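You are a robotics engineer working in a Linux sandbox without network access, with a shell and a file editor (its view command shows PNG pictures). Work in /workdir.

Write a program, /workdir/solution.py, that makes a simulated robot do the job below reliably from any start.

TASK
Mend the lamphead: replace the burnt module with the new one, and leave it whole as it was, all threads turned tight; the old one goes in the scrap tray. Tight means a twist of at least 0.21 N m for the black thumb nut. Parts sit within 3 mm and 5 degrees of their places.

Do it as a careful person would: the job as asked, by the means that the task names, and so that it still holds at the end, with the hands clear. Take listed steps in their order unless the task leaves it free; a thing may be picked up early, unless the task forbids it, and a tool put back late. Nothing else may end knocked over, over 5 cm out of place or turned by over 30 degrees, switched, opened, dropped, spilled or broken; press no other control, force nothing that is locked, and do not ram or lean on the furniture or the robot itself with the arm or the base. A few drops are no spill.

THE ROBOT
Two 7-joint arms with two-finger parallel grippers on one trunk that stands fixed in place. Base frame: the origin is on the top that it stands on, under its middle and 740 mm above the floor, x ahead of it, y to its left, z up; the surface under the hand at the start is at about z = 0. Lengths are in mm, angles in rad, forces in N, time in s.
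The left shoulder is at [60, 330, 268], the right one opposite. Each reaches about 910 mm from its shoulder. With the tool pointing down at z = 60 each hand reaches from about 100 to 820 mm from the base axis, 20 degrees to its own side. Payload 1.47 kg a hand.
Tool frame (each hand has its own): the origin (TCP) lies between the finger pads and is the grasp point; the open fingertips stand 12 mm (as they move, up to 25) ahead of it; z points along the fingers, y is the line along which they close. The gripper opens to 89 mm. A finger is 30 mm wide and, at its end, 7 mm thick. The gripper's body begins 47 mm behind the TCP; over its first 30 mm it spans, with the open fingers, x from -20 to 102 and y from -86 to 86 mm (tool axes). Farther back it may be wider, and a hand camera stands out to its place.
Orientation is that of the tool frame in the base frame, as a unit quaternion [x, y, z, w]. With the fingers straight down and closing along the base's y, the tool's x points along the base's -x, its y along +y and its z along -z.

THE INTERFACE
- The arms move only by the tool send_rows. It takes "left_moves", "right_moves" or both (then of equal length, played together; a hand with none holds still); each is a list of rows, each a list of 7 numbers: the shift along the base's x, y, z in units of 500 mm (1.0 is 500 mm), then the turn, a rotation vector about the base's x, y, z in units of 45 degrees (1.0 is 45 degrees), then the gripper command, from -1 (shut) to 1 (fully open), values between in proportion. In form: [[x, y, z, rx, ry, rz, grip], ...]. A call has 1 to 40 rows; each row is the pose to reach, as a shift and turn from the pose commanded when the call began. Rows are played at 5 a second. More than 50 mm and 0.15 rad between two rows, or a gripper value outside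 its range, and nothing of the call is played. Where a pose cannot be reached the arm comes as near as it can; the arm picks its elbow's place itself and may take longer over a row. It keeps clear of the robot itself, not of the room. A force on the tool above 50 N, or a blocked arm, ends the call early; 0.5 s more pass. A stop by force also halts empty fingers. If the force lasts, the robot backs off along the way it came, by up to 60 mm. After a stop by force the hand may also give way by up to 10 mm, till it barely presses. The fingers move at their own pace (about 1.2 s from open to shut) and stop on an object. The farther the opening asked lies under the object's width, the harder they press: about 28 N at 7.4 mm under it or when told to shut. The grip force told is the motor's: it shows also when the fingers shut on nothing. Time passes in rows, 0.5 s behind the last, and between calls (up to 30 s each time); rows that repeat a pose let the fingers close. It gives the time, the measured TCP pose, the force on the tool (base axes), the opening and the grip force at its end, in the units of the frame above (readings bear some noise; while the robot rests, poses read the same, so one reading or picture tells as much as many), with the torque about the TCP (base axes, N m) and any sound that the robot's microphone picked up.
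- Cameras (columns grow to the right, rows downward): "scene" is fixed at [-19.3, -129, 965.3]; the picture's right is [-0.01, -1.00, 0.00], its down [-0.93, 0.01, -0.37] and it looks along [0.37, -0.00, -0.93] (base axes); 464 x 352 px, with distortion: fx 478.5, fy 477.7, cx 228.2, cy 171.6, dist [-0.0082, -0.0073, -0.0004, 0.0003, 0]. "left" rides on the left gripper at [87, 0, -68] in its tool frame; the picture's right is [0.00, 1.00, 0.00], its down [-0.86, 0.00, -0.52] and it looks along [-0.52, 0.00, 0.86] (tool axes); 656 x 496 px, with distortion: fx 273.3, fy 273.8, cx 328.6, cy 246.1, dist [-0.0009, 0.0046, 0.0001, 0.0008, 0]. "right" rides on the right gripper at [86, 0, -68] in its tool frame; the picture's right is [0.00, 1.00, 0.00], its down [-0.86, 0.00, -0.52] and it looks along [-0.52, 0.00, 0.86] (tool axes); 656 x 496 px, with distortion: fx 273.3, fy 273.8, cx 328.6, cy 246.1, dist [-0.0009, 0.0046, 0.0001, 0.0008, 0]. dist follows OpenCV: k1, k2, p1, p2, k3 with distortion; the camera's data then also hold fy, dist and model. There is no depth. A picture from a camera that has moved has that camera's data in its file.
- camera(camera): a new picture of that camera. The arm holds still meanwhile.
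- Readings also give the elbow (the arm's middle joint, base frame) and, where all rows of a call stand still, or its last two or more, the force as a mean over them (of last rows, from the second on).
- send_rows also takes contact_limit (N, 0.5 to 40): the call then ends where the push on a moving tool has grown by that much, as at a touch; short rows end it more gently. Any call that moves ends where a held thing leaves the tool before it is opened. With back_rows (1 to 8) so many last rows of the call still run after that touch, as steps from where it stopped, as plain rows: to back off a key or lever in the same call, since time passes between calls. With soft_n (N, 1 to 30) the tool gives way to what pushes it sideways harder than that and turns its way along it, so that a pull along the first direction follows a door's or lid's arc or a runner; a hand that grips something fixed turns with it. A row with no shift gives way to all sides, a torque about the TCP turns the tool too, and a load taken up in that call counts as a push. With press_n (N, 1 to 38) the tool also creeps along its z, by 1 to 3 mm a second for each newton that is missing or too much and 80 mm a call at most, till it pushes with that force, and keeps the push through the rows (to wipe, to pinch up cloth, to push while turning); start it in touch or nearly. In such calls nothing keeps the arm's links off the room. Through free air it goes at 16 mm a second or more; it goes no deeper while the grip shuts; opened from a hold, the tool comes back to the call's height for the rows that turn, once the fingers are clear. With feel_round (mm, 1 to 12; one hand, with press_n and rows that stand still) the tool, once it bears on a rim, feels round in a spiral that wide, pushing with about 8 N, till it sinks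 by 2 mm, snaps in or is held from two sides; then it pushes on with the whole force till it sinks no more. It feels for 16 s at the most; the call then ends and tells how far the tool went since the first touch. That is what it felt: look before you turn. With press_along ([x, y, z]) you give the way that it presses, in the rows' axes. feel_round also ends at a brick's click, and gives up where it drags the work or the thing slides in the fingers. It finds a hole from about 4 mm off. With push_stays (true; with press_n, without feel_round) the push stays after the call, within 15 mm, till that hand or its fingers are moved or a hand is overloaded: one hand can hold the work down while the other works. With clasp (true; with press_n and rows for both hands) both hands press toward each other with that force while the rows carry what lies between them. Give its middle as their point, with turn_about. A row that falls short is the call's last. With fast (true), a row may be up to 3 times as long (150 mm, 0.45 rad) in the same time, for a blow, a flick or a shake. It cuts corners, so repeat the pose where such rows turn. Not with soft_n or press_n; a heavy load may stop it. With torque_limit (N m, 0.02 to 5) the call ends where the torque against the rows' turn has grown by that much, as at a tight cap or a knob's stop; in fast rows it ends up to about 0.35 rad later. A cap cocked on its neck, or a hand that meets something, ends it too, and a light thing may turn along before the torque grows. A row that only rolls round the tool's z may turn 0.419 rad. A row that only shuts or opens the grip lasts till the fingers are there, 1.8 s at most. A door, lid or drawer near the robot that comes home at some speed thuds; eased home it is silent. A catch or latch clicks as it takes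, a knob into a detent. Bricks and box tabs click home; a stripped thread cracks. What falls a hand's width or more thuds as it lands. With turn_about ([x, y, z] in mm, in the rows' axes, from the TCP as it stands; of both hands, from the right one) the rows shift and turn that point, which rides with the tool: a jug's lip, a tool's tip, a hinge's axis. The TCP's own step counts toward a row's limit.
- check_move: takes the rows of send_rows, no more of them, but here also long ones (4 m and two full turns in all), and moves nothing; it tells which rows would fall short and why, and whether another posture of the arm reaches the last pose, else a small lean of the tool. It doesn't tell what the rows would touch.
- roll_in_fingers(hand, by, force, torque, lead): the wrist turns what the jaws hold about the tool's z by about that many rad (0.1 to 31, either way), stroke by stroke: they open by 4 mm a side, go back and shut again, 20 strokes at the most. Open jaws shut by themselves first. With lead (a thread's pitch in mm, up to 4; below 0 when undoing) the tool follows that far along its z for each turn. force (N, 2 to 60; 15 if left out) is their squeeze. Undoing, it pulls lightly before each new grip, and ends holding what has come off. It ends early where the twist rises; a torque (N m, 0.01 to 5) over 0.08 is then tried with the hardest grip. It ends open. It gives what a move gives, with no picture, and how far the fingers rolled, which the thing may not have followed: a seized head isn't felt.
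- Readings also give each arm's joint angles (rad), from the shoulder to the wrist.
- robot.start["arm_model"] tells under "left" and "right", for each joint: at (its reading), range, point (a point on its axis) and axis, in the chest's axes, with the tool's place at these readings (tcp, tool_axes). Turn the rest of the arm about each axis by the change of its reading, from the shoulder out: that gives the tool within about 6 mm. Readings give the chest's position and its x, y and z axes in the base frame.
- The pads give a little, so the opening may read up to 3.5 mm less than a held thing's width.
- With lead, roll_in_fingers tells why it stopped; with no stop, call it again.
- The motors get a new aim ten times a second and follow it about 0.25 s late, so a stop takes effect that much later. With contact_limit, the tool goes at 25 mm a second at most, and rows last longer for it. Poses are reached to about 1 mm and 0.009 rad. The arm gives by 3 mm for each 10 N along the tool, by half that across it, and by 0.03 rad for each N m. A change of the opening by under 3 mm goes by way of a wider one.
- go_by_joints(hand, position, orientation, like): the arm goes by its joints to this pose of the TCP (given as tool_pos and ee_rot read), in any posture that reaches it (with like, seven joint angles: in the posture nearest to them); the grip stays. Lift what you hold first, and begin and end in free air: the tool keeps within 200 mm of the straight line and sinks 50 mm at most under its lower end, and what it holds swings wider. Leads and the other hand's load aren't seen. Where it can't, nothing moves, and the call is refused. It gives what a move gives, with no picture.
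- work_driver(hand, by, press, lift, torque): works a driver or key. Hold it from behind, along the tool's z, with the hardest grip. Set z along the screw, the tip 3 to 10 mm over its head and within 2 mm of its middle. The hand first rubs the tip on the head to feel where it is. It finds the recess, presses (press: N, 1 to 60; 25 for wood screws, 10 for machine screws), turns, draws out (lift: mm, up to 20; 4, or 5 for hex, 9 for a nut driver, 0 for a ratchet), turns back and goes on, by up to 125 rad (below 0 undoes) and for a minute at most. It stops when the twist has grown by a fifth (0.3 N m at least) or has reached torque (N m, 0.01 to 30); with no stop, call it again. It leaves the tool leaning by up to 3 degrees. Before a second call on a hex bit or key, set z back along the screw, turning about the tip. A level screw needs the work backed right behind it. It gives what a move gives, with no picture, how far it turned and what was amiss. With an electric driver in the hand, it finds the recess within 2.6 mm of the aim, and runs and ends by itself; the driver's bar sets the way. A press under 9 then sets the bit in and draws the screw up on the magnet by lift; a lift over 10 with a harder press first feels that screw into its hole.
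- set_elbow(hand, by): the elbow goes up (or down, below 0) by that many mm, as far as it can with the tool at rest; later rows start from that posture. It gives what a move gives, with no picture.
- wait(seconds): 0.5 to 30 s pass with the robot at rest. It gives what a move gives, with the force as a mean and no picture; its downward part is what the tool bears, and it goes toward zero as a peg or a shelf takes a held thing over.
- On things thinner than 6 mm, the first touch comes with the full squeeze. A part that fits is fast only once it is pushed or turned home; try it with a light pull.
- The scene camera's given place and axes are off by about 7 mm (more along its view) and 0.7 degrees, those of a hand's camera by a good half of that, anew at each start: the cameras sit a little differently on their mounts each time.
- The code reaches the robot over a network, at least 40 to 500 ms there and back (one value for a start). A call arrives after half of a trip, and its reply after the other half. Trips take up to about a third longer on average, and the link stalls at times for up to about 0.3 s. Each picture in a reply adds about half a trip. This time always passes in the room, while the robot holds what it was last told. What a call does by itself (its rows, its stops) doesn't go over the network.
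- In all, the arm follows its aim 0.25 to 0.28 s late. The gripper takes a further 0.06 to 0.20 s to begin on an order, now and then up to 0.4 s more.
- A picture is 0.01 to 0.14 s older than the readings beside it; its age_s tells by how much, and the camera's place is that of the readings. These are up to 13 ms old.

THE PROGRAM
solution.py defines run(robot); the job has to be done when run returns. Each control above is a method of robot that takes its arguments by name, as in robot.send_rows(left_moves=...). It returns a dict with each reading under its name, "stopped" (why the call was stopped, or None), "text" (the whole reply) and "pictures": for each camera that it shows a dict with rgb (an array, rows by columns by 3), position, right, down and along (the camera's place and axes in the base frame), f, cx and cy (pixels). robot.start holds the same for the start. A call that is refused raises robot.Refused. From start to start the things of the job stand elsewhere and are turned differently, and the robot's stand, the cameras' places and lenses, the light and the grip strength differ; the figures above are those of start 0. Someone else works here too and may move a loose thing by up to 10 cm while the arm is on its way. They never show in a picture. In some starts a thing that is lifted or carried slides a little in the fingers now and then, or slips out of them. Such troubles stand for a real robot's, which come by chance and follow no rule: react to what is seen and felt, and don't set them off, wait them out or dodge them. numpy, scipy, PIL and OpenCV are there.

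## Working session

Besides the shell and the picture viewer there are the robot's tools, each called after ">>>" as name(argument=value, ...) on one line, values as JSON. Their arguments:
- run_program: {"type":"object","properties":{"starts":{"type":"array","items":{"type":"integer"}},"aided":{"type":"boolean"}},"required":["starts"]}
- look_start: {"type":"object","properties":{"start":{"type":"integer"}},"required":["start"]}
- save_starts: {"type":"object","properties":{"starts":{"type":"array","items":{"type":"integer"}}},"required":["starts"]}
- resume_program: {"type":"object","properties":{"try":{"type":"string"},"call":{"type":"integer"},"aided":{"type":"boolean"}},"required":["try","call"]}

Start 0 reads:
time_s: 0.0
left_tool_pos: [462.5, -14.7, 346.7]
left_ee_rot: [0.0, 1.0, 0.0, 0.0]
left_ft_force: [-0.7, 0.0, 0.0]
left_wrist_torque: [0.02, 0.05, 0.03]
left_opening: 88.8
left_grip_force: 0.0
left_joint angles: [0.534, 0.19, 0.201, 1.471, -0.038, 1.484, -2.407]
left_elbow: [147.0, 267.4, 547.3]
right_tool_pos: [414.3, -490.2, 307.7]
right_ee_rot: [0.0, 1.0, 0.0, 0.0]
right_ft_force: [-0.2, -0.5, 0.2]
right_wrist_torque: [0.0, -0.01, -0.03]
right_opening: 88.6
right_grip_force: 0.0
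right_joint angles: [-1.15, -0.384, 0.607, 2.117, 0.222, 1.349, 2.515]
right_elbow: [58.1, -256.1, 555.7]
chest position: [0.1, 0.1, 268.1]
chest axes: [[1.0, 0.0, 0.0], [0.0, 1.0, 0.0], [0.0, 0.0, 1.0]]
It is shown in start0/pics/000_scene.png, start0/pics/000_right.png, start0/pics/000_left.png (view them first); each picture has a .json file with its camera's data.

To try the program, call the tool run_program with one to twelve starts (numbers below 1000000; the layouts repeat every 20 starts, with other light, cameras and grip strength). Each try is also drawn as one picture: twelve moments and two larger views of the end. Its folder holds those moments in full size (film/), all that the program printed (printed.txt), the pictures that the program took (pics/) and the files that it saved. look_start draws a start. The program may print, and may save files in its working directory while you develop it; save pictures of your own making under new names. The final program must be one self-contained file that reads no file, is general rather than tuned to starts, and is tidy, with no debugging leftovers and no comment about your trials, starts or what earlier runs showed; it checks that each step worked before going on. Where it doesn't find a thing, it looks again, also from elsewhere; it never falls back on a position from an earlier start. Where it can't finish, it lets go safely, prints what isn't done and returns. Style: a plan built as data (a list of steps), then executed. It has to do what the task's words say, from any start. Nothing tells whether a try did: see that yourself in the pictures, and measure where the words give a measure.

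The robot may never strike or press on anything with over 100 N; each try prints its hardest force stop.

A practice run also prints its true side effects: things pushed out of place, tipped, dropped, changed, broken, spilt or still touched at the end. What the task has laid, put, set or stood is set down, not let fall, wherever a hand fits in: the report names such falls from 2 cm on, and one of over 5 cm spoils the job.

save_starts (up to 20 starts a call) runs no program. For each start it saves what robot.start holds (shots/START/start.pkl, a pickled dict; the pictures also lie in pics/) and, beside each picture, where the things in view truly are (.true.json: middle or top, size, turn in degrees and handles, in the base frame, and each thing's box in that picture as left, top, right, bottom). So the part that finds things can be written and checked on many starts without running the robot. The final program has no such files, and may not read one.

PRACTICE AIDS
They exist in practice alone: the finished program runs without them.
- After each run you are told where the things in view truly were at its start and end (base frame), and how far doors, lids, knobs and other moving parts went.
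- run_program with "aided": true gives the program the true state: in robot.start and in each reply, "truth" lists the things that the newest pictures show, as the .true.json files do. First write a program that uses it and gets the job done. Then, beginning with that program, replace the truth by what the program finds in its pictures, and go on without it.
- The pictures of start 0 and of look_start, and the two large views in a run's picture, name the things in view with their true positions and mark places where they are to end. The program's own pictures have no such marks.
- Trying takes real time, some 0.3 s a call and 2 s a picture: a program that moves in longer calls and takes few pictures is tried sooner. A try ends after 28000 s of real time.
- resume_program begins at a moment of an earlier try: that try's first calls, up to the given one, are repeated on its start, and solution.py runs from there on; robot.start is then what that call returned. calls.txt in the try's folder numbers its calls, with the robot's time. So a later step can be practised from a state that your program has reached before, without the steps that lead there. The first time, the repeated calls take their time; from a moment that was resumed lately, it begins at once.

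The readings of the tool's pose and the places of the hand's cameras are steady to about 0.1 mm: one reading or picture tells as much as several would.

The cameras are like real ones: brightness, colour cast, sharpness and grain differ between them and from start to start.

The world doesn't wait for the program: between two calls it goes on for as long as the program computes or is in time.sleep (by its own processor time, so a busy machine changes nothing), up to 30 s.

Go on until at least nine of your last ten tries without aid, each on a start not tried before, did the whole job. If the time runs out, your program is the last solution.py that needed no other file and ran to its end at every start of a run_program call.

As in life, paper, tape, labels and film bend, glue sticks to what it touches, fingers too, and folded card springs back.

```bash
cd /workdir; ls -laR . | head -50; cat start0/pics/*.json; nproc; free -g; python3 -c "import cv2, scipy, numpy; print(cv2.__version__, scipy.__version__, numpy.__version__)"
```

```text
.:
total 16
drwxr-xr-x  4 agent agent 4096 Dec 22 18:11 .
drwxr-xr-x 22 root  root  4096 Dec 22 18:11 ..
drwxr-xr-x  2 agent agent 4096 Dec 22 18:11 pics
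drwxr-xr-x  3 agent agent 4096 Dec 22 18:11 start0

./pics:
total 8
drwxr-xr-x 2 agent agent 4096 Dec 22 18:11 .
drwxr-xr-x 4 agent agent 4096 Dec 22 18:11 ..

./start0:
total 12
drwxr-xr-x 3 agent agent 4096 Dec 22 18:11 .
drwxr-xr-x 4 agent agent 4096 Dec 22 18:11 ..
drwxr-xr-x 2 agent agent 4096 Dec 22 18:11 pics

./start0/pics:
total 988
drwxr-xr-x 2 agent agent   4096 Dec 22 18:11 .
drwxr-xr-x 3 agent agent   4096 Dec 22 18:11 ..
-rw-r--r-- 1 agent agent    268 Jan  1  1970 000_left.json
-rw-r--r-- 1 agent agent 409410 Jan  1  1970 000_left.png
-rw-r--r-- 1 agent agent    273 Jan  1  1970 000_right.json
-rw-r--r-- 1 agent agent 368990 Jan  1  1970 000_right.png
-rw-r--r-- 1 agent agent    276 Jan  1  1970 000_scene.json
-rw-r--r-- 1 agent agent 206729 Jan  1  1970 000_scene.png
{"position": [375.4, -14.3, 415.4], "right": [0.0002, 1.0, 0.0], "down": [0.8555, -0.0002, 0.5177], "along": [0.5177, -0.0001, -0.8555], "f": 273.3, "cx": 328.6, "cy": 246.1, "fy": 273.8, "dist": [-0.0009, 0.0046, 0.0001, 0.0008, 0], "model": "radial", "age_s": 0.022}{"position": [327.8, -490.5, 376.3], "right": [0.0005, 1.0, -0.0001], "down": [0.8555, -0.0004, 0.5178], "along": [0.5178, -0.0004, -0.8555], "f": 273.3, "cx": 328.6, "cy": 246.1, "fy": 273.8, "dist": [-0.0009, 0.0046, 0.0001, 0.0008, 0], "model": "radial", "age_s": 0.021}{"position": [-19.3, -129.0, 965.3], "right": [-0.0107, -0.9999, 0.0], "down": [-0.9271, 0.0099, -0.3746], "along": [0.3746, -0.004, -0.9272], "f": 478.5, "cx": 228.2, "cy": 171.6, "fy": 477.7, "dist": [-0.0082, -0.0073, -0.0004, 0.0003, 0], "model": "radial", "age_s": 0.057}2
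               total        used        free      shared  buff/cache   available
Mem:               3           0           3           0           0           3
Swap:              0           0           0
4.12.0 1.16.1 2.3.5
```

View /workdir/start0/pics/000_scene.png

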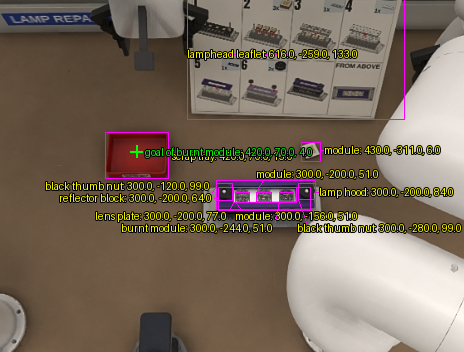

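View /workdir/start0/pics/000_right.png

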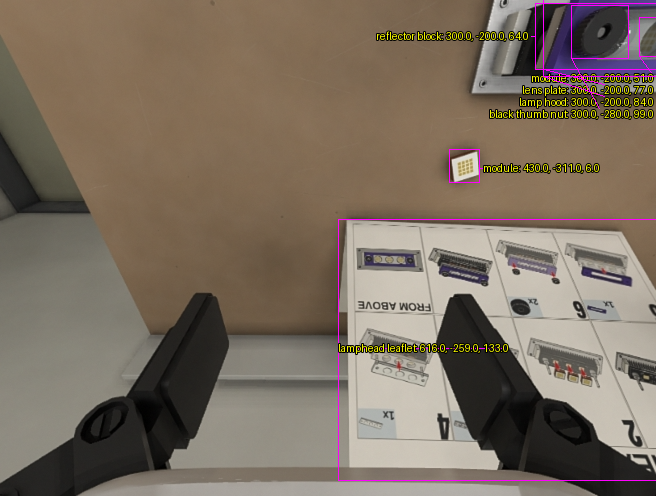

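View /workdir/start0/pics/000_left.png

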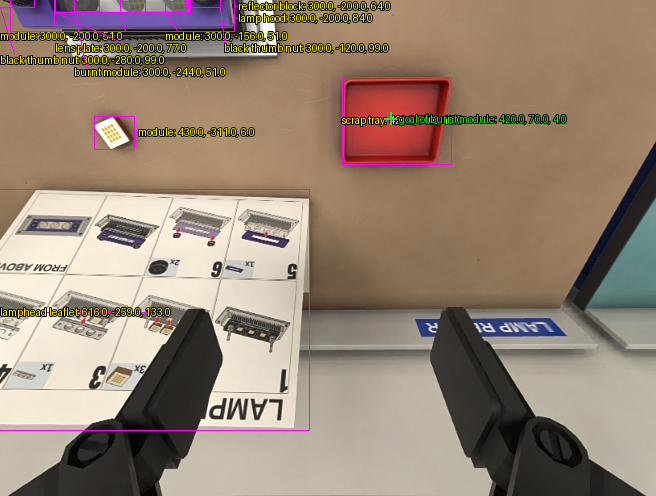

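>>> save_starts(starts=[0,1,2,3,4,5,6,7,8,9,10,11,12,13,14,15,16,17,18,19])

```text
shots/0: start.pkl, pics/000_scene.true.json, pics/000_right.true.json, pics/000_left.true.json
shots/1: start.pkl, pics/000_scene.true.json, pics/000_right.true.json, pics/000_left.true.json
shots/2: start.pkl, pics/000_scene.true.json, pics/000_right.true.json, pics/000_left.true.json
shots/3: start.pkl, pics/000_scene.true.json, pics/000_right.true.json, pics/000_left.true.json
shots/4: start.pkl, pics/000_scene.true.json, pics/000_right.true.json, pics/000_left.true.json
shots/5: start.pkl, pics/000_scene.true.json, pics/000_right.true.json, pics/000_left.true.json
shots/6: start.pkl, pics/000_scene.true.json, pics/000_right.true.json, pics/000_left.true.json
shots/7: start.pkl, pics/000_scene.true.json, pics/000_right.true.json, pics/000_left.true.json
shots/8: start.pkl, pics/000_scene.true.json, pics/000_right.true.json, pics/000_left.true.json
shots/9: start.pkl, pics/000_scene.true.json, pics/000_right.true.json, pics/000_left.true.json
shots/10: start.pkl, pics/000_scene.true.json, pics/000_right.true.json, pics/000_left.true.json
shots/11: start.pkl, pics/000_scene.true.json, pics/000_right.true.json, pics/000_left.true.json
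shots/12: start.pkl, pics/000_scene.true.json, pics/000_right.true.json, pics/000_left.true.json
shots/13: start.pkl, pics/000_scene.true.json, pics/000_right.true.json, pics/000_left.true.json
shots/14: start.pkl, pics/000_scene.true.json, pics/000_right.true.json, pics/000_left.true.json
shots/15: start.pkl, pics/000_scene.true.json, pics/000_right.true.json, pics/000_left.true.json
shots/16: start.pkl, pics/000_scene.true.json, pics/000_right.true.json, pics/000_left.true.json
shots/17: start.pkl, pics/000_scene.true.json, pics/000_right.true.json, pics/000_left.true.json
shots/18: start.pkl, pics/000_scene.true.json, pics/000_right.true.json, pics/000_left.true.json
shots/19: start.pkl, pics/000_scene.true.json, pics/000_right.true.json, pics/000_left.true.json
```

```bash
cd /workdir; ls shots/0 shots/0/pics; cat shots/0/pics/000_scene.true.json; python3 -c "
import pickle
d=pickle.load(open('shots/0/start.pkl','rb'))
for k,v in d.items():
    if k=='pictures':
        for c,p in v.items(): print(c,{a:(b if a!='rgb' else b.shape) for a,b in p.items()})
    else: print(k,v)
"
```

```text
shots/0:
pics
start.pkl

shots/0/pics:
000_left.json
000_left.png
000_left.true.json
000_right.json
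000_right.png
000_right.true.json
000_scene.json
000_scene.png
000_scene.true.json
{"time_s": 0.0, "things": [{"name": "module", "centre": [300.0, -156.0, 51.0], "size": [32.0, 32.0, 12.0], "yaw": -90.0, "tilt": 0, "foot_top_z": [45.0, 57.0], "box": [235, 192, 249, 202]}, {"name": "module", "centre": [300.0, -200.0, 51.0], "size": [32.0, 32.0, 12.0], "yaw": -90.0, "tilt": 0, "foot_top_z": [45.0, 57.0], "box": [256, 192, 271, 201]}, {"name": "module", "centre": [430.0, -311.0, 6.0], "size": [32.0, 32.0, 12.0], "yaw": -161.0, "tilt": 0, "foot_top_z": [0.0, 12.0], "box": [301, 142, 320, 161]}, {"name": "reflector block", "centre": [300.0, -200.0, 64.0], "size": [184.0, 44.0, 12.0], "yaw": -90.0, "tilt": 0, "foot_top_z": [58.0, 70.0], "box": [218, 187, 310, 210]}, {"name": "lens plate", "centre": [300.0, -200.0, 77.0], "size": [184.0, 50.0, 14.0], "yaw": -90.0, "tilt": 0, "foot_top_z": [70.0, 84.0], "box": [233, 187, 296, 202]}, {"name": "lamp hood", "centre": [300.0, -200.0, 84.0], "size": [192.0, 56.0, 11.0], "yaw": -90.0, "tilt": 0, "foot_top_z": [79.0, 90.0], "box": [216, 180, 315, 209]}, {"name": "black thumb nut", "centre": [300.0, -120.0, 99.0], "size": [30.0, 30.0, 18.0], "yaw": -90.0, "tilt": 0, "foot_top_z": [90.0, 108.0], "box": [216, 183, 232, 200]}, {"name": "black thumb nut", "centre": [300.0, -280.0, 99.0], "size": [30.0, 30.0, 18.0], "yaw": -90.0, "tilt": 0, "foot_top_z": [90.0, 108.0], "box": [298, 183, 315, 199]}, {"name": "burnt module", "centre": [300.0, -244.0, 51.0], "size": [32.0, 32.0, 12.0], "yaw": -90.0, "tilt": 0, "foot_top_z": [45.0, 57.0], "box": [279, 192, 293, 201]}, {"name": "scrap", "top": [420.0, 70.0, 4.0], "size": [124.0, 94.0], "yaw": -90.0}, {"name": "scrap tray", "centre": [420.0, 70.0, 15.0], "size": [130.0, 100.0, 30.0], "yaw": -90.0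, "tilt": 0, "foot_top_z": [0.0, 30.0], "box": [105, 132, 168, 178]}, {"name": "lamphead leaflet", "centre": [616.0, -259.0, 133.0], "size": [420.0, 193.0, 265.0], "yaw": -93.0, "tilt": 0, "foot_top_z": [0.0, 265.0], "box": [187, -11, 404, 119]}]}stopped None
text time_s: 0.0
left_tool_pos: [462.5, -14.7, 346.7]
left_ee_rot: [0.0, 1.0, 0.0, 0.0]
left_ft_force: [-0.7, 0.0, 0.0]
left_wrist_torque: [0.02, 0.05, 0.03]
left_opening: 88.8
left_grip_force: 0.0
left_joint angles: [0.534, 0.19, 0.201, 1.471, -0.038, 1.484, -2.407]
left_elbow: [147.0, 267.4, 547.3]
right_tool_pos: [414.3, -490.2, 307.7]
right_ee_rot: [0.0, 1.0, 0.0, 0.0]
right_ft_force: [-0.2, -0.5, 0.2]
right_wrist_torque: [0.0, -0.01, -0.03]
right_opening: 88.6
right_grip_force: 0.0
right_joint angles: [-1.15, -0.384, 0.607, 2.117, 0.222, 1.349, 2.515]
right_elbow: [58.1, -256.1, 555.7]
chest position: [0.1, 0.1, 268.1]
chest axes: [[1.0, 0.0, 0.0], [0.0, 1.0, 0.0], [0.0, 0.0, 1.0]]
time_s 0.0
left_tool_pos [462.5, -14.7, 346.7]
left_ee_rot [0.0, 1.0, 0.0, 0.0]
left_ft_force [-0.7, 0.0, 0.0]
left_wrist_torque [0.02, 0.05, 0.03]
left_opening 88.8
left_grip_force 0.0
left_joint angles [0.534, 0.19, 0.201, 1.471, -0.038, 1.484, -2.407]
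left_elbow [147.0, 267.4, 547.3]
right_tool_pos [414.3, -490.2, 307.7]
right_ee_rot [0.0, 1.0, 0.0, 0.0]
right_ft_force [-0.2, -0.5, 0.2]
right_wrist_torque [0.0, -0.01, -0.03]
right_opening 88.6
right_grip_force 0.0
right_joint angles [-1.15, -0.384, 0.607, 2.117, 0.222, 1.349, 2.515]
right_elbow [58.1, -256.1, 555.7]
chest position [0.1, 0.1, 268.1]
chest axes [[1.0, 0.0, 0.0], [0.0, 1.0, 0.0], [0.0, 0.0, 1.0]]
scene {'position': array([ -19.3, -129. ,  965.3]), 'right': array([-0.0107, -0.9999,  0.    ]), 'down': array([-0.9271,  0.0099, -0.3746]), 'along': array([ 0.3746, -0.004 , -0.9272]), 'f': 478.5, 'cx': 228.2, 'cy': 171.6, 'fy': 477.7, 'dist': array([-0.0082, -0.0073, -0.0004,  0.0003,  0.    ]), 'model': 'radial', 'age_s': 0.057, 'rgb': (352, 464, 3)}
right {'position': array([ 327.8, -490.5,  376.3]), 'right': array([ 5.e-04,  1.e+00, -1.e-04]), 'down': array([ 8.555e-01, -4.000e-04,  5.178e-01]), 'along': array([ 5.178e-01, -4.000e-04, -8.555e-01]), 'f': 273.3, 'cx': 328.6, 'cy': 246.1, 'fy': 273.8, 'dist': array([-0.0009,  0.0046,  0.0001,  0.0008,  0.    ]), 'model': 'radial', 'age_s': 0.021, 'rgb': (496, 656, 3)}
left {'position': array([375.4, -14.3, 415.4]), 'right': array([2.e-04, 1.e+00, 0.e+00]), 'down': array([ 8.555e-01, -2.000e-04,  5.177e-01]), 'along': array([ 5.177e-01, -1.000e-04, -8.555e-01]), 'f': 273.3, 'cx': 328.6, 'cy': 246.1, 'fy': 273.8, 'dist': array([-0.0009,  0.0046,  0.0001,  0.0008,  0.    ]), 'model': 'radial', 'age_s': 0.022, 'rgb': (496, 656, 3)}
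arm_model {'left': {'at': [0.53407, 0.19007, 0.20019, 1.47149, -0.0377, 1.4837, -2.40751], 'range': [[-3.05433, 3.05433], [-2.02458, 2.05949], [-3.05433, 3.05433], [-0.05236, 3.15905], [-3.05433, 3.05433], [-1.65806, 3.10669], [-3.05433, 3.05433]], 'point': [[60.0, 330.0, 0.0], [60.0, 330.0, 0.0], [107.6, 301.8, 287.8], [145.8, 267.1, 278.0], [406.1, 36.3, 325.4], [406.1, 36.3, 325.4], [462.6, -14.7, 228.4]], 'axis': [[0.0, 0.0, -1.0], [0.509, 0.8608, 0.0], [-0.1626, 0.0962, -0.982], [0.6669, 0.7442, -0.0376], [-0.7398, 0.6672, 0.0869], [0.6698, 0.7426, -0.0001], [0.0, 0.0, 1.0]], 'slides': [False, False, False, False, False, False, False], 'tcp': [462.6, -14.7, 78.6], 'tool_axes': [[-1.0, -0.0001, 0.0], [-0.0001, 1.0, -0.0001], [0.0, 0.0, -1.0]]}, 'right': {'at': [-1.15052, -0.38467, 0.6079, 2.11761, 0.22148, 1.35001, 2.51484], 'range': [[-3.05433, 3.05433], [-2.02458, 2.05949], [-3.05433, 3.05433], [-0.05236, 3.15905], [-3.05433, 3.05433], [-1.65806, 3.10669], [-3.05433, 3.05433]], 'point': [[60.0, -330.0, 0.0], [60.0, -330.0, 0.0], [15.1, -229.6, 271.6], [58.8, -253.9, 287.8], [352.9, -445.8, 286.6], [352.9, -445.8, 286.6], [414.4, -490.4, 189.6]], 'axis': [[0.0, 0.0, 1.0], [0.9129, 0.4081, 0.0], [-0.1531, 0.3425, 0.9269], [0.5333, 0.8183, -0.2143], [0.7903, -0.5723, -0.2189], [0.5866, 0.8099, 0.0], [0.0001, -0.0001, -1.0]], 'slides': [False, False, False, False, False, False, False], 'tcp': [414.4, -490.4, 39.8], 'tool_axes': [[-1.0, 0.0, -0.0001], [0.0, 1.0, -0.0001], [0.0001, -0.0001, -1.0]]}}
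```

```bash
cd /workdir; mkdir -p dev; cat > dev/summ.py <<'E'
import json,pickle,numpy as np,cv2
for s in range(20):
    d=pickle.load(open(f'shots/{s}/start.pkl','rb'))
    print('---',s,d['left_tool_pos'],d['right_tool_pos'],d['chest position'],d['pictures']['scene']['position'],d['pictures']['scene']['along'], d['pictures']['scene']['f'],d['pictures']['left']['f'])
    seen=set()
    for c in ['scene','left','right']:
        t=json.load(open(f'shots/{s}/pics/000_{c}.true.json'))
        for th in t['things']:
            k=(th['name'],tuple(th.get('centre',th.get('top'))))
            if k in seen: continue
            seen.add(k)
            print('   ',c[0],th['name'],th.get('centre',th.get('top')),th['size'],th['yaw'])
ims=[]
for s in range(20):
    d=pickle.load(open(f'shots/{s}/start.pkl','rb'))
    im=d['pictures']['scene']['rgb'][:,:,::-1].copy()
    cv2.putText(im,str(s),(5,345),0,0.8,(0,255,255),2)
    ims.append(im)
for k in range(2):
    a=ims[k*10:k*10+10]+[ims[0]*0]*2
    cv2.imwrite(f'dev/scenes{k}.png',np.vstack([np.hstack(a[i*4:i*4+4]) for i in range(3)]))
E
python3 dev/summ.py
```

```text
--- 0 [462.5, -14.7, 346.7] [414.3, -490.2, 307.7] [0.1, 0.1, 268.1] [ -19.3 -129.   965.3] [ 0.3746 -0.004  -0.9272] 478.5 273.3
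    s module [300.0, -156.0, 51.0] [32.0, 32.0, 12.0] -90.0
    s module [300.0, -200.0, 51.0] [32.0, 32.0, 12.0] -90.0
    s module [430.0, -311.0, 6.0] [32.0, 32.0, 12.0] -161.0
    s reflector block [300.0, -200.0, 64.0] [184.0, 44.0, 12.0] -90.0
    s lens plate [300.0, -200.0, 77.0] [184.0, 50.0, 14.0] -90.0
    s lamp hood [300.0, -200.0, 84.0] [192.0, 56.0, 11.0] -90.0
    s black thumb nut [300.0, -120.0, 99.0] [30.0, 30.0, 18.0] -90.0
    s black thumb nut [300.0, -280.0, 99.0] [30.0, 30.0, 18.0] -90.0
    s burnt module [300.0, -244.0, 51.0] [32.0, 32.0, 12.0] -90.0
    s scrap [420.0, 70.0, 4.0] [124.0, 94.0] -90.0
    s scrap tray [420.0, 70.0, 15.0] [130.0, 100.0, 30.0] -90.0
    s lamphead leaflet [616.0, -259.0, 133.0] [420.0, 193.0, 265.0] -93.0
--- 1 [384.6, 72.6, 326.3] [353.0, -169.7, 386.0] [-0.0, 0.1, 267.8] [-142.9 -373.   866.8] [ 0.3817  0.3699 -0.8471] 353.1 273.3
    s module [200.0, -6.0, 51.0] [32.0, 32.0, 12.0] -90.0
    s module [200.0, -50.0, 51.0] [32.0, 32.0, 12.0] -90.0
    s module [162.0, -257.0, 6.0] [32.0, 32.0, 12.0] 21.0
    s reflector block [200.0, -50.0, 64.0] [184.0, 44.0, 12.0] -90.0
    s lens plate [200.0, -50.0, 77.0] [184.0, 50.0, 14.0] -90.0
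    s lamp hood [200.0, -50.0, 84.0] [192.0, 56.0, 11.0] -90.0
    s black thumb nut [200.0, 30.0, 99.0] [30.0, 30.0, 18.0] -90.0
    s black thumb nut [200.0, -130.0, 99.0] [30.0, 30.0, 18.0] -90.0
    s burnt module [200.0, -94.0, 51.0] [32.0, 32.0, 12.0] -90.0
    s scrap [320.0, 220.0, 4.0] [124.0, 94.0] -90.0
    s lamphead leaflet [404.0, -137.0, 133.0] [420.0, 193.0, 265.0] -86.0
    s scrap tray [320.0, 220.0, 15.0] [130.0, 100.0, 30.0] -90.0
--- 2 [355.9, 295.9, 330.7] [390.1, -33.0, 286.6] [-0.0, -0.0, 268.1] [-129.3 -244.2  817.9] [ 0.4744  0.4245 -0.7712] 461.4 273.3
    s module [250.0, 144.0, 51.0] [32.0, 32.0, 12.0] -90.0
    s module [250.0, 100.0, 51.0] [32.0, 32.0, 12.0] -90.0
    s module [352.0, -165.0, 6.0] [32.0, 32.0, 12.0] 109.0
    s reflector block [250.0, 100.0, 64.0] [184.0, 44.0, 12.0] -90.0
    s lens plate [250.0, 100.0, 77.0] [184.0, 50.0, 14.0] -90.0
    s lamp hood [250.0, 100.0, 84.0] [192.0, 56.0, 11.0] -90.0
    s black thumb nut [250.0, 180.0, 99.0] [30.0, 30.0, 18.0] -90.0
    s black thumb nut [250.0, 20.0, 99.0] [30.0, 30.0, 18.0] -90.0
    s burnt module [250.0, 56.0, 51.0] [32.0, 32.0, 12.0] -90.0
    s scrap [366.0, 32.0, 4.0] [124.0, 94.0] -112.0
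    s lamphead leaflet [570.0, 45.0, 133.0] [420.0, 193.0, 265.0] -94.0
    s scrap tray [366.0, 32.0, 15.0] [130.0, 100.0, 30.0] -112.0
--- 3 [398.0, 236.0, 299.3] [375.8, -110.9, 335.4] [0.0, 0.0, 268.0] [  89.4 -177.5  944.7] [ 0.1533  0.2538 -0.955 ] 401.7 273.3
    s module [300.0, 94.0, 51.0] [32.0, 32.0, 12.0] -90.0
    s module [300.0, 50.0, 51.0] [32.0, 32.0, 12.0] -90.0
    s module [240.0, -145.0, 6.0] [32.0, 32.0, 12.0] 31.0
    s reflector block [300.0, 50.0, 64.0] [184.0, 44.0, 12.0] -90.0
    s lens plate [300.0, 50.0, 77.0] [184.0, 50.0, 14.0] -90.0
    s lamp hood [300.0, 50.0, 84.0] [192.0, 56.0, 11.0] -90.0
    s black thumb nut [300.0, 130.0, 99.0] [30.0, 30.0, 18.0] -90.0
    s black thumb nut [300.0, -30.0, 99.0] [30.0, 30.0, 18.0] -90.0
    s burnt module [300.0, 6.0, 51.0] [32.0, 32.0, 12.0] -90.0
    s scrap [403.0, 12.0, 4.0] [124.0, 94.0] 96.0
    s lamphead leaflet [579.0, 64.0, 133.0] [420.0, 193.0, 265.0] -90.0
    s scrap tray [403.0, 12.0, 15.0] [130.0, 100.0, 30.0] 96.0
--- 4 [389.7, -39.8, 303.8] [339.4, -358.5, 384.0] [0.2, 0.0, 268.0] [  83.1 -170.5 1006.1] [ 0.2379  0.0873 -0.9674] 478.5 273.3
    s module [300.0, -156.0, 51.0] [32.0, 32.0, 12.0] -90.0
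    s module [300.0, -200.0, 51.0] [32.0, 32.0, 12.0] -90.0
    s module [191.0, -178.0, 6.0] [32.0, 32.0, 12.0] 131.0
    s reflector block [300.0, -200.0, 64.0] [184.0, 44.0, 12.0] -90.0
    s lens plate [300.0, -200.0, 77.0] [184.0, 50.0, 14.0] -90.0
    s lamp hood [300.0, -200.0, 84.0] [192.0, 56.0, 11.0] -90.0
    s black thumb nut [300.0, -120.0, 99.0] [30.0, 30.0, 18.0] -90.0
    s black thumb nut [300.0, -280.0, 99.0] [30.0, 30.0, 18.0] -90.0
    s burnt module [300.0, -244.0, 51.0] [32.0, 32.0, 12.0] -90.0
    s scrap [420.0, 70.0, 4.0] [124.0, 94.0] -90.0
    s scrap tray [420.0, 70.0, 15.0] [130.0, 100.0, 30.0] -90.0
    s lamphead leaflet [580.0, -278.0, 133.0] [420.0, 193.0, 265.0] -105.0
--- 5 [388.0, -52.4, 291.2] [349.6, -395.7, 356.7] [0.1, -0.1, 268.1] [-239.6  208.6  836.2] [ 0.5947 -0.3597 -0.719 ] 478.5 273.3
    s module [200.0, -106.0, 51.0] [32.0, 32.0, 12.0] -90.0
    s module [200.0, -150.0, 51.0] [32.0, 32.0, 12.0] -90.0
    s module [260.0, -400.0, 6.0] [32.0, 32.0, 12.0] 8.0
    s reflector block [200.0, -150.0, 64.0] [184.0, 44.0, 12.0] -90.0
    s lens plate [200.0, -150.0, 77.0] [184.0, 50.0, 14.0] -90.0
    s lamp hood [200.0, -150.0, 84.0] [192.0, 56.0, 11.0] -90.0
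    s black thumb nut [200.0, -70.0, 99.0] [30.0, 30.0, 18.0] -90.0
    s black thumb nut [200.0, -230.0, 99.0] [30.0, 30.0, 18.0] -90.0
    s burnt module [200.0, -194.0, 51.0] [32.0, 32.0, 12.0] -90.0
    s scrap [320.0, 120.0, 4.0] [124.0, 94.0] -90.0
    s lamphead leaflet [485.0, -228.0, 133.0] [420.0, 193.0, 265.0] -85.0
    s scrap tray [320.0, 120.0, 15.0] [130.0, 100.0, 30.0] -90.0
--- 6 [385.4, -69.6, 327.5] [376.6, -547.4, 340.7] [0.0, 0.2, 268.0] [-170.8  266.7  762.5] [ 0.5339 -0.5236 -0.6639] 434.8 273.3
    s module [250.0, -156.0, 51.0] [32.0, 32.0, 12.0] -90.0
    s module [250.0, -200.0, 51.0] [32.0, 32.0, 12.0] -90.0
    s module [439.0, -316.0, 6.0] [32.0, 32.0, 12.0] 57.0
    s reflector block [250.0, -200.0, 64.0] [184.0, 44.0, 12.0] -90.0
    s lens plate [250.0, -200.0, 77.0] [184.0, 50.0, 14.0] -90.0
    s lamp hood [250.0, -200.0, 84.0] [192.0, 56.0, 11.0] -90.0
    s black thumb nut [250.0, -120.0, 99.0] [30.0, 30.0, 18.0] -90.0
    s black thumb nut [250.0, -280.0, 99.0] [30.0, 30.0, 18.0] -90.0
    s burnt module [250.0, -244.0, 51.0] [32.0, 32.0, 12.0] -90.0
    s scrap [370.0, 70.0, 4.0] [124.0, 94.0] -90.0
    s scrap tray [370.0, 70.0, 15.0] [130.0, 100.0, 30.0] -90.0
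    s lamphead leaflet [593.0, -252.0, 133.0] [420.0, 193.0, 265.0] -90.0
--- 7 [381.4, 88.0, 373.5] [333.6, -205.3, 386.7] [0.0, -0.1, 268.1] [-494.1  402.1  341.4] [ 0.8338 -0.5242 -0.1731] 478.5 273.3
    s module [200.0, -6.0, 51.0] [32.0, 32.0, 12.0] -90.0
    s module [200.0, -50.0, 51.0] [32.0, 32.0, 12.0] -90.0
    s module [260.0, -264.0, 6.0] [32.0, 32.0, 12.0] -67.0
    s reflector block [200.0, -50.0, 64.0] [184.0, 44.0, 12.0] -90.0
    s lens plate [200.0, -50.0, 77.0] [184.0, 50.0, 14.0] -90.0
    s lamp hood [200.0, -50.0, 84.0] [192.0, 56.0, 11.0] -90.0
    s black thumb nut [200.0, 30.0, 99.0] [30.0, 30.0, 18.0] -90.0
    s black thumb nut [200.0, -130.0, 99.0] [30.0, 30.0, 18.0] -90.0
    s burnt module [200.0, -94.0, 51.0] [32.0, 32.0, 12.0] -90.0
    s scrap [320.0, 220.0, 4.0] [124.0, 94.0] -90.0
    s lamphead leaflet [499.0, -95.0, 133.0] [420.0, 193.0, 265.0] -77.0
    s scrap tray [320.0, 220.0, 15.0] [130.0, 100.0, 30.0] -90.0
--- 8 [462.1, -23.1, 316.3] [381.3, -344.9, 359.3] [0.1, 0.0, 268.1] [-215.8 -196.6 1261.4] [ 0.3929  0.0744 -0.9166] 478.5 273.3
    s module [200.0, -106.0, 51.0] [32.0, 32.0, 12.0] -90.0
    s module [200.0, -150.0, 51.0] [32.0, 32.0, 12.0] -90.0
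    s module [296.0, -101.0, 6.0] [32.0, 32.0, 12.0] 37.0
    s reflector block [200.0, -150.0, 64.0] [184.0, 44.0, 12.0] -90.0
    s lens plate [200.0, -150.0, 77.0] [184.0, 50.0, 14.0] -90.0
    s lamp hood [200.0, -150.0, 84.0] [192.0, 56.0, 11.0] -90.0
    s black thumb nut [200.0, -70.0, 99.0] [30.0, 30.0, 18.0] -90.0
    s black thumb nut [200.0, -230.0, 99.0] [30.0, 30.0, 18.0] -90.0
    s burnt module [200.0, -194.0, 51.0] [32.0, 32.0, 12.0] -90.0
    s scrap [320.0, 120.0, 4.0] [124.0, 94.0] -90.0
    s lamphead leaflet [527.0, -86.0, 133.0] [420.0, 193.0, 265.0] -89.0
    s scrap tray [320.0, 120.0, 15.0] [130.0, 100.0, 30.0] -90.0
--- 9 [462.1, -24.0, 326.3] [462.2, -477.6, 338.6] [0.1, 0.2, 267.8] [  71.9 -849.7  749.2] [ 0.2052  0.7424 -0.6378] 411.4 273.3
    s module [300.0, -156.0, 51.0] [32.0, 32.0, 12.0] -90.0
    s module [300.0, -200.0, 51.0] [32.0, 32.0, 12.0] -90.0
    s module [149.0, -214.0, 6.0] [32.0, 32.0, 12.0] -124.0
    s reflector block [300.0, -200.0, 64.0] [184.0, 44.0, 12.0] -90.0
    s lens plate [300.0, -200.0, 77.0] [184.0, 50.0, 14.0] -90.0
    s lamp hood [300.0, -200.0, 84.0] [192.0, 56.0, 11.0] -90.0
    s black thumb nut [300.0, -120.0, 99.0] [30.0, 30.0, 18.0] -90.0
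    s black thumb nut [300.0, -280.0, 99.0] [30.0, 30.0, 18.0] -90.0
    s burnt module [300.0, -244.0, 51.0] [32.0, 32.0, 12.0] -90.0
    s scrap [420.0, 70.0, 4.0] [124.0, 94.0] -90.0
    s lamphead leaflet [556.0, -304.0, 133.0] [420.0, 193.0, 265.0] -86.0
    s scrap tray [420.0, 70.0, 15.0] [130.0, 100.0, 30.0] -90.0
--- 10 [388.5, 48.0, 305.1] [400.6, -231.6, 319.8] [-0.1, 0.1, 268.0] [-25.7  98.1 935.3] [ 0.3758 -0.1714 -0.9107] 478.5 273.3
    s module [250.0, -56.0, 51.0] [32.0, 32.0, 12.0] -90.0
    s module [250.0, -100.0, 51.0] [32.0, 32.0, 12.0] -90.0
    s module [359.0, -190.0, 6.0] [32.0, 32.0, 12.0] -83.0
    s reflector block [250.0, -100.0, 64.0] [184.0, 44.0, 12.0] -90.0
    s lens plate [250.0, -100.0, 77.0] [184.0, 50.0, 14.0] -90.0
    s lamp hood [250.0, -100.0, 84.0] [192.0, 56.0, 11.0] -90.0
    s black thumb nut [250.0, -20.0, 99.0] [30.0, 30.0, 18.0] -90.0
    s black thumb nut [250.0, -180.0, 99.0] [30.0, 30.0, 18.0] -90.0
    s burnt module [250.0, -144.0, 51.0] [32.0, 32.0, 12.0] -90.0
    s scrap [370.0, 170.0, 4.0] [124.0, 94.0] -90.0
    s lamphead leaflet [563.0, -26.0, 133.0] [420.0, 193.0, 265.0] -84.0
    s scrap tray [370.0, 170.0, 15.0] [130.0, 100.0, 30.0] -90.0
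--- 11 [372.8, 119.6, 311.3] [396.6, -238.4, 291.5] [0.0, 0.1, 268.2] [-35.7 -68.7 997.8] [ 0.2955  0.0057 -0.9553] 478.5 273.3
    s module [250.0, -56.0, 51.0] [32.0, 32.0, 12.0] -90.0
    s module [250.0, -100.0, 51.0] [32.0, 32.0, 12.0] -90.0
    s module [338.0, -3.0, 6.0] [32.0, 32.0, 12.0] -65.0
    s reflector block [250.0, -100.0, 64.0] [184.0, 44.0, 12.0] -90.0
    s lens plate [250.0, -100.0, 77.0] [184.0, 50.0, 14.0] -90.0
    s lamp hood [250.0, -100.0, 84.0] [192.0, 56.0, 11.0] -90.0
    s black thumb nut [250.0, -20.0, 99.0] [30.0, 30.0, 18.0] -90.0
    s black thumb nut [250.0, -180.0, 99.0] [30.0, 30.0, 18.0] -90.0
    s burnt module [250.0, -144.0, 51.0] [32.0, 32.0, 12.0] -90.0
    s scrap [370.0, 170.0, 4.0] [124.0, 94.0] -90.0
    s lamphead leaflet [524.0, -204.0, 133.0] [420.0, 193.0, 265.0] -92.0
    s scrap tray [370.0, 170.0, 15.0] [130.0, 100.0, 30.0] -90.0
--- 12 [316.5, 49.4, 388.4] [432.5, -277.0, 345.3] [0.2, -0.0, 268.0] [  23.2  -10.4 1005.3] [ 0.3183 -0.0928 -0.9434] 478.5 273.3
    s module [300.0, -56.0, 51.0] [32.0, 32.0, 12.0] -90.0
    s module [300.0, -100.0, 51.0] [32.0, 32.0, 12.0] -90.0
    s module [446.0, -295.0, 6.0] [32.0, 32.0, 12.0] 158.0
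    s reflector block [300.0, -100.0, 64.0] [184.0, 44.0, 12.0] -90.0
    s lens plate [300.0, -100.0, 77.0] [184.0, 50.0, 14.0] -90.0
    s lamp hood [300.0, -100.0, 84.0] [192.0, 56.0, 11.0] -90.0
    s black thumb nut [300.0, -20.0, 99.0] [30.0, 30.0, 18.0] -90.0
    s black thumb nut [300.0, -180.0, 99.0] [30.0, 30.0, 18.0] -90.0
    s burnt module [300.0, -144.0, 51.0] [32.0, 32.0, 12.0] -90.0
    s scrap [420.0, 170.0, 4.0] [124.0, 94.0] -90.0
    s lamphead leaflet [605.0, -175.0, 133.0] [420.0, 193.0, 265.0] -83.0
    s scrap tray [420.0, 170.0, 15.0] [130.0, 100.0, 30.0] -90.0
--- 13 [507.8, -1.0, 292.8] [387.7, -414.2, 322.5] [0.2, 0.1, 268.1] [  40.6 -105.3 1028.8] [ 0.2924  0.0189 -0.9561] 478.5 273.3
    s module [300.0, -106.0, 51.0] [32.0, 32.0, 12.0] -90.0
    s module [300.0, -150.0, 51.0] [32.0, 32.0, 12.0] -90.0
    s module [204.0, -163.0, 6.0] [32.0, 32.0, 12.0] 119.0
    s reflector block [300.0, -150.0, 64.0] [184.0, 44.0, 12.0] -90.0
    s lens plate [300.0, -150.0, 77.0] [184.0, 50.0, 14.0] -90.0
    s lamp hood [300.0, -150.0, 84.0] [192.0, 56.0, 11.0] -90.0
    s black thumb nut [300.0, -70.0, 99.0] [30.0, 30.0, 18.0] -90.0
    s black thumb nut [300.0, -230.0, 99.0] [30.0, 30.0, 18.0] -90.0
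    s burnt module [300.0, -194.0, 51.0] [32.0, 32.0, 12.0] -90.0
    s scrap [420.0, 120.0, 4.0] [124.0, 94.0] -90.0
    s lamphead leaflet [627.0, -185.0, 133.0] [420.0, 193.0, 265.0] -81.0
    s scrap tray [420.0, 120.0, 15.0] [130.0, 100.0, 30.0] -90.0
--- 14 [391.4, -4.4, 387.2] [449.4, -394.7, 324.0] [-0.0, 0.2, 268.0] [-45.3 312.3 860.3] [ 0.3258 -0.5688 -0.7552] 457.6 273.3
    s module [250.0, -106.0, 51.0] [32.0, 32.0, 12.0] -90.0
    s module [250.0, -150.0, 51.0] [32.0, 32.0, 12.0] -90.0
    s module [334.0, -302.0, 6.0] [32.0, 32.0, 12.0] -67.0
    s reflector block [250.0, -150.0, 64.0] [184.0, 44.0, 12.0] -90.0
    s lens plate [250.0, -150.0, 77.0] [184.0, 50.0, 14.0] -90.0
    s lamp hood [250.0, -150.0, 84.0] [192.0, 56.0, 11.0] -90.0
    s black thumb nut [250.0, -70.0, 99.0] [30.0, 30.0, 18.0] -90.0
    s black thumb nut [250.0, -230.0, 99.0] [30.0, 30.0, 18.0] -90.0
    s burnt module [250.0, -194.0, 51.0] [32.0, 32.0, 12.0] -90.0
    s scrap [370.0, 120.0, 4.0] [124.0, 94.0] -90.0
    s lamphead leaflet [549.0, -209.0, 133.0] [420.0, 193.0, 265.0] -88.0
    s scrap tray [370.0, 120.0, 15.0] [130.0, 100.0, 30.0] -90.0
--- 15 [382.5, 83.4, 339.9] [382.9, -338.0, 284.4] [-0.0, 0.1, 268.0] [ -32.3 -532.6  743. ] [ 0.4317  0.602  -0.6717] 478.5 273.3
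    s module [300.0, -106.0, 51.0] [32.0, 32.0, 12.0] -90.0
    s module [300.0, -150.0, 51.0] [32.0, 32.0, 12.0] -90.0
    s module [390.0, -73.0, 6.0] [32.0, 32.0, 12.0] 47.0
    s reflector block [300.0, -150.0, 64.0] [184.0, 44.0, 12.0] -90.0
    s lens plate [300.0, -150.0, 77.0] [184.0, 50.0, 14.0] -90.0
    s lamp hood [300.0, -150.0, 84.0] [192.0, 56.0, 11.0] -90.0
    s black thumb nut [300.0, -70.0, 99.0] [30.0, 30.0, 18.0] -90.0
    s black thumb nut [300.0, -230.0, 99.0] [30.0, 30.0, 18.0] -90.0
    s burnt module [300.0, -194.0, 51.0] [32.0, 32.0, 12.0] -90.0
    s scrap [420.0, 120.0, 4.0] [124.0, 94.0] -90.0
    s scrap tray [420.0, 120.0, 15.0] [130.0, 100.0, 30.0] -90.0
    s lamphead leaflet [620.0, -157.0, 133.0] [420.0, 193.0, 265.0] -98.0
--- 16 [360.9, 152.2, 374.7] [356.6, -161.9, 360.8] [-0.2, -0.0, 268.2] [  81.9   60.2 1018.5] [ 0.1893 -0.0755 -0.979 ] 419.1 273.3
    s module [250.0, 44.0, 51.0] [32.0, 32.0, 12.0] -90.0
    s module [250.0, 0.0, 51.0] [32.0, 32.0, 12.0] -90.0
    s module [297.0, -300.0, 6.0] [32.0, 32.0, 12.0] -17.0
    s reflector block [250.0, 0.0, 64.0] [184.0, 44.0, 12.0] -90.0
    s lens plate [250.0, 0.0, 77.0] [184.0, 50.0, 14.0] -90.0
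    s lamp hood [250.0, 0.0, 84.0] [192.0, 56.0, 11.0] -90.0
    s black thumb nut [250.0, 80.0, 99.0] [30.0, 30.0, 18.0] -90.0
    s black thumb nut [250.0, -80.0, 99.0] [30.0, 30.0, 18.0] -90.0
    s burnt module [250.0, -44.0, 51.0] [32.0, 32.0, 12.0] -90.0
    s scrap [370.0, 270.0, 4.0] [124.0, 94.0] -90.0
    s lamphead leaflet [581.0, -20.0, 133.0] [420.0, 193.0, 265.0] -87.0
    s scrap tray [370.0, 270.0, 15.0] [130.0, 100.0, 30.0] -90.0
--- 17 [316.1, -53.4, 393.9] [386.1, -511.4, 349.1] [0.0, -0.1, 268.0] [  31.2 -749.5  777.4] [ 0.3813  0.6297 -0.6768] 478.5 273.3
    s module [300.0, -206.0, 51.0] [32.0, 32.0, 12.0] -90.0
    s module [300.0, -250.0, 51.0] [32.0, 32.0, 12.0] -90.0
    s module [440.0, -284.0, 6.0] [32.0, 32.0, 12.0] 60.0
    s reflector block [300.0, -250.0, 64.0] [184.0, 44.0, 12.0] -90.0
    s lens plate [300.0, -250.0, 77.0] [184.0, 50.0, 14.0] -90.0
    s lamp hood [300.0, -250.0, 84.0] [192.0, 56.0, 11.0] -90.0
    s black thumb nut [300.0, -170.0, 99.0] [30.0, 30.0, 18.0] -90.0
    s black thumb nut [300.0, -330.0, 99.0] [30.0, 30.0, 18.0] -90.0
    s burnt module [300.0, -294.0, 51.0] [32.0, 32.0, 12.0] -90.0
    s scrap [420.0, 20.0, 4.0] [124.0, 94.0] -90.0
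    s lamphead leaflet [626.0, -364.0, 133.0] [420.0, 193.0, 265.0] -98.0
    s scrap tray [420.0, 20.0, 15.0] [130.0, 100.0, 30.0] -90.0
--- 18 [426.6, 179.9, 297.9] [403.5, -226.9, 313.9] [0.2, -0.1, 268.0] [ 11.7  28.1 979.2] [ 0.2192 -0.0081 -0.9756] 425.8 273.3
    s module [200.0, -6.0, 51.0] [32.0, 32.0, 12.0] -90.0
    s module [200.0, -50.0, 51.0] [32.0, 32.0, 12.0] -90.0
    s module [284.0, -180.0, 6.0] [32.0, 32.0, 12.0] 52.0
    s reflector block [200.0, -50.0, 64.0] [184.0, 44.0, 12.0] -90.0
    s lens plate [200.0, -50.0, 77.0] [184.0, 50.0, 14.0] -90.0
    s lamp hood [200.0, -50.0, 84.0] [192.0, 56.0, 11.0] -90.0
    s black thumb nut [200.0, 30.0, 99.0] [30.0, 30.0, 18.0] -90.0
    s black thumb nut [200.0, -130.0, 99.0] [30.0, 30.0, 18.0] -90.0
    s burnt module [200.0, -94.0, 51.0] [32.0, 32.0, 12.0] -90.0
    s scrap [320.0, 220.0, 4.0] [124.0, 94.0] -90.0
    s scrap tray [320.0, 220.0, 15.0] [130.0, 100.0, 30.0] -90.0
    s lamphead leaflet [518.0, -41.0, 133.0] [420.0, 193.0, 265.0] -91.0
--- 19 [383.9, -77.5, 336.9] [363.8, -557.9, 297.4] [-0.1, -0.0, 268.0] [-52.4 134.6 853.9] [ 0.4725 -0.4034 -0.7835] 478.5 273.3
    s module [300.0, -206.0, 51.0] [32.0, 32.0, 12.0] -90.0
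    s module [300.0, -250.0, 51.0] [32.0, 32.0, 12.0] -90.0
    s module [422.0, -394.0, 6.0] [32.0, 32.0, 12.0] -142.0
    s reflector block [300.0, -250.0, 64.0] [184.0, 44.0, 12.0] -90.0
    s lens plate [300.0, -250.0, 77.0] [184.0, 50.0, 14.0] -90.0
    s lamp hood [300.0, -250.0, 84.0] [192.0, 56.0, 11.0] -90.0
    s black thumb nut [300.0, -170.0, 99.0] [30.0, 30.0, 18.0] -90.0
    s black thumb nut [300.0, -330.0, 99.0] [30.0, 30.0, 18.0] -90.0
    s burnt module [300.0, -294.0, 51.0] [32.0, 32.0, 12.0] -90.0
    s scrap [420.0, 20.0, 4.0] [124.0, 94.0] -90.0
    s scrap tray [420.0, 20.0, 15.0] [130.0, 100.0, 30.0] -90.0
    s lamphead leaflet [629.0, -327.0, 133.0] [420.0, 193.0, 265.0] -84.0
```

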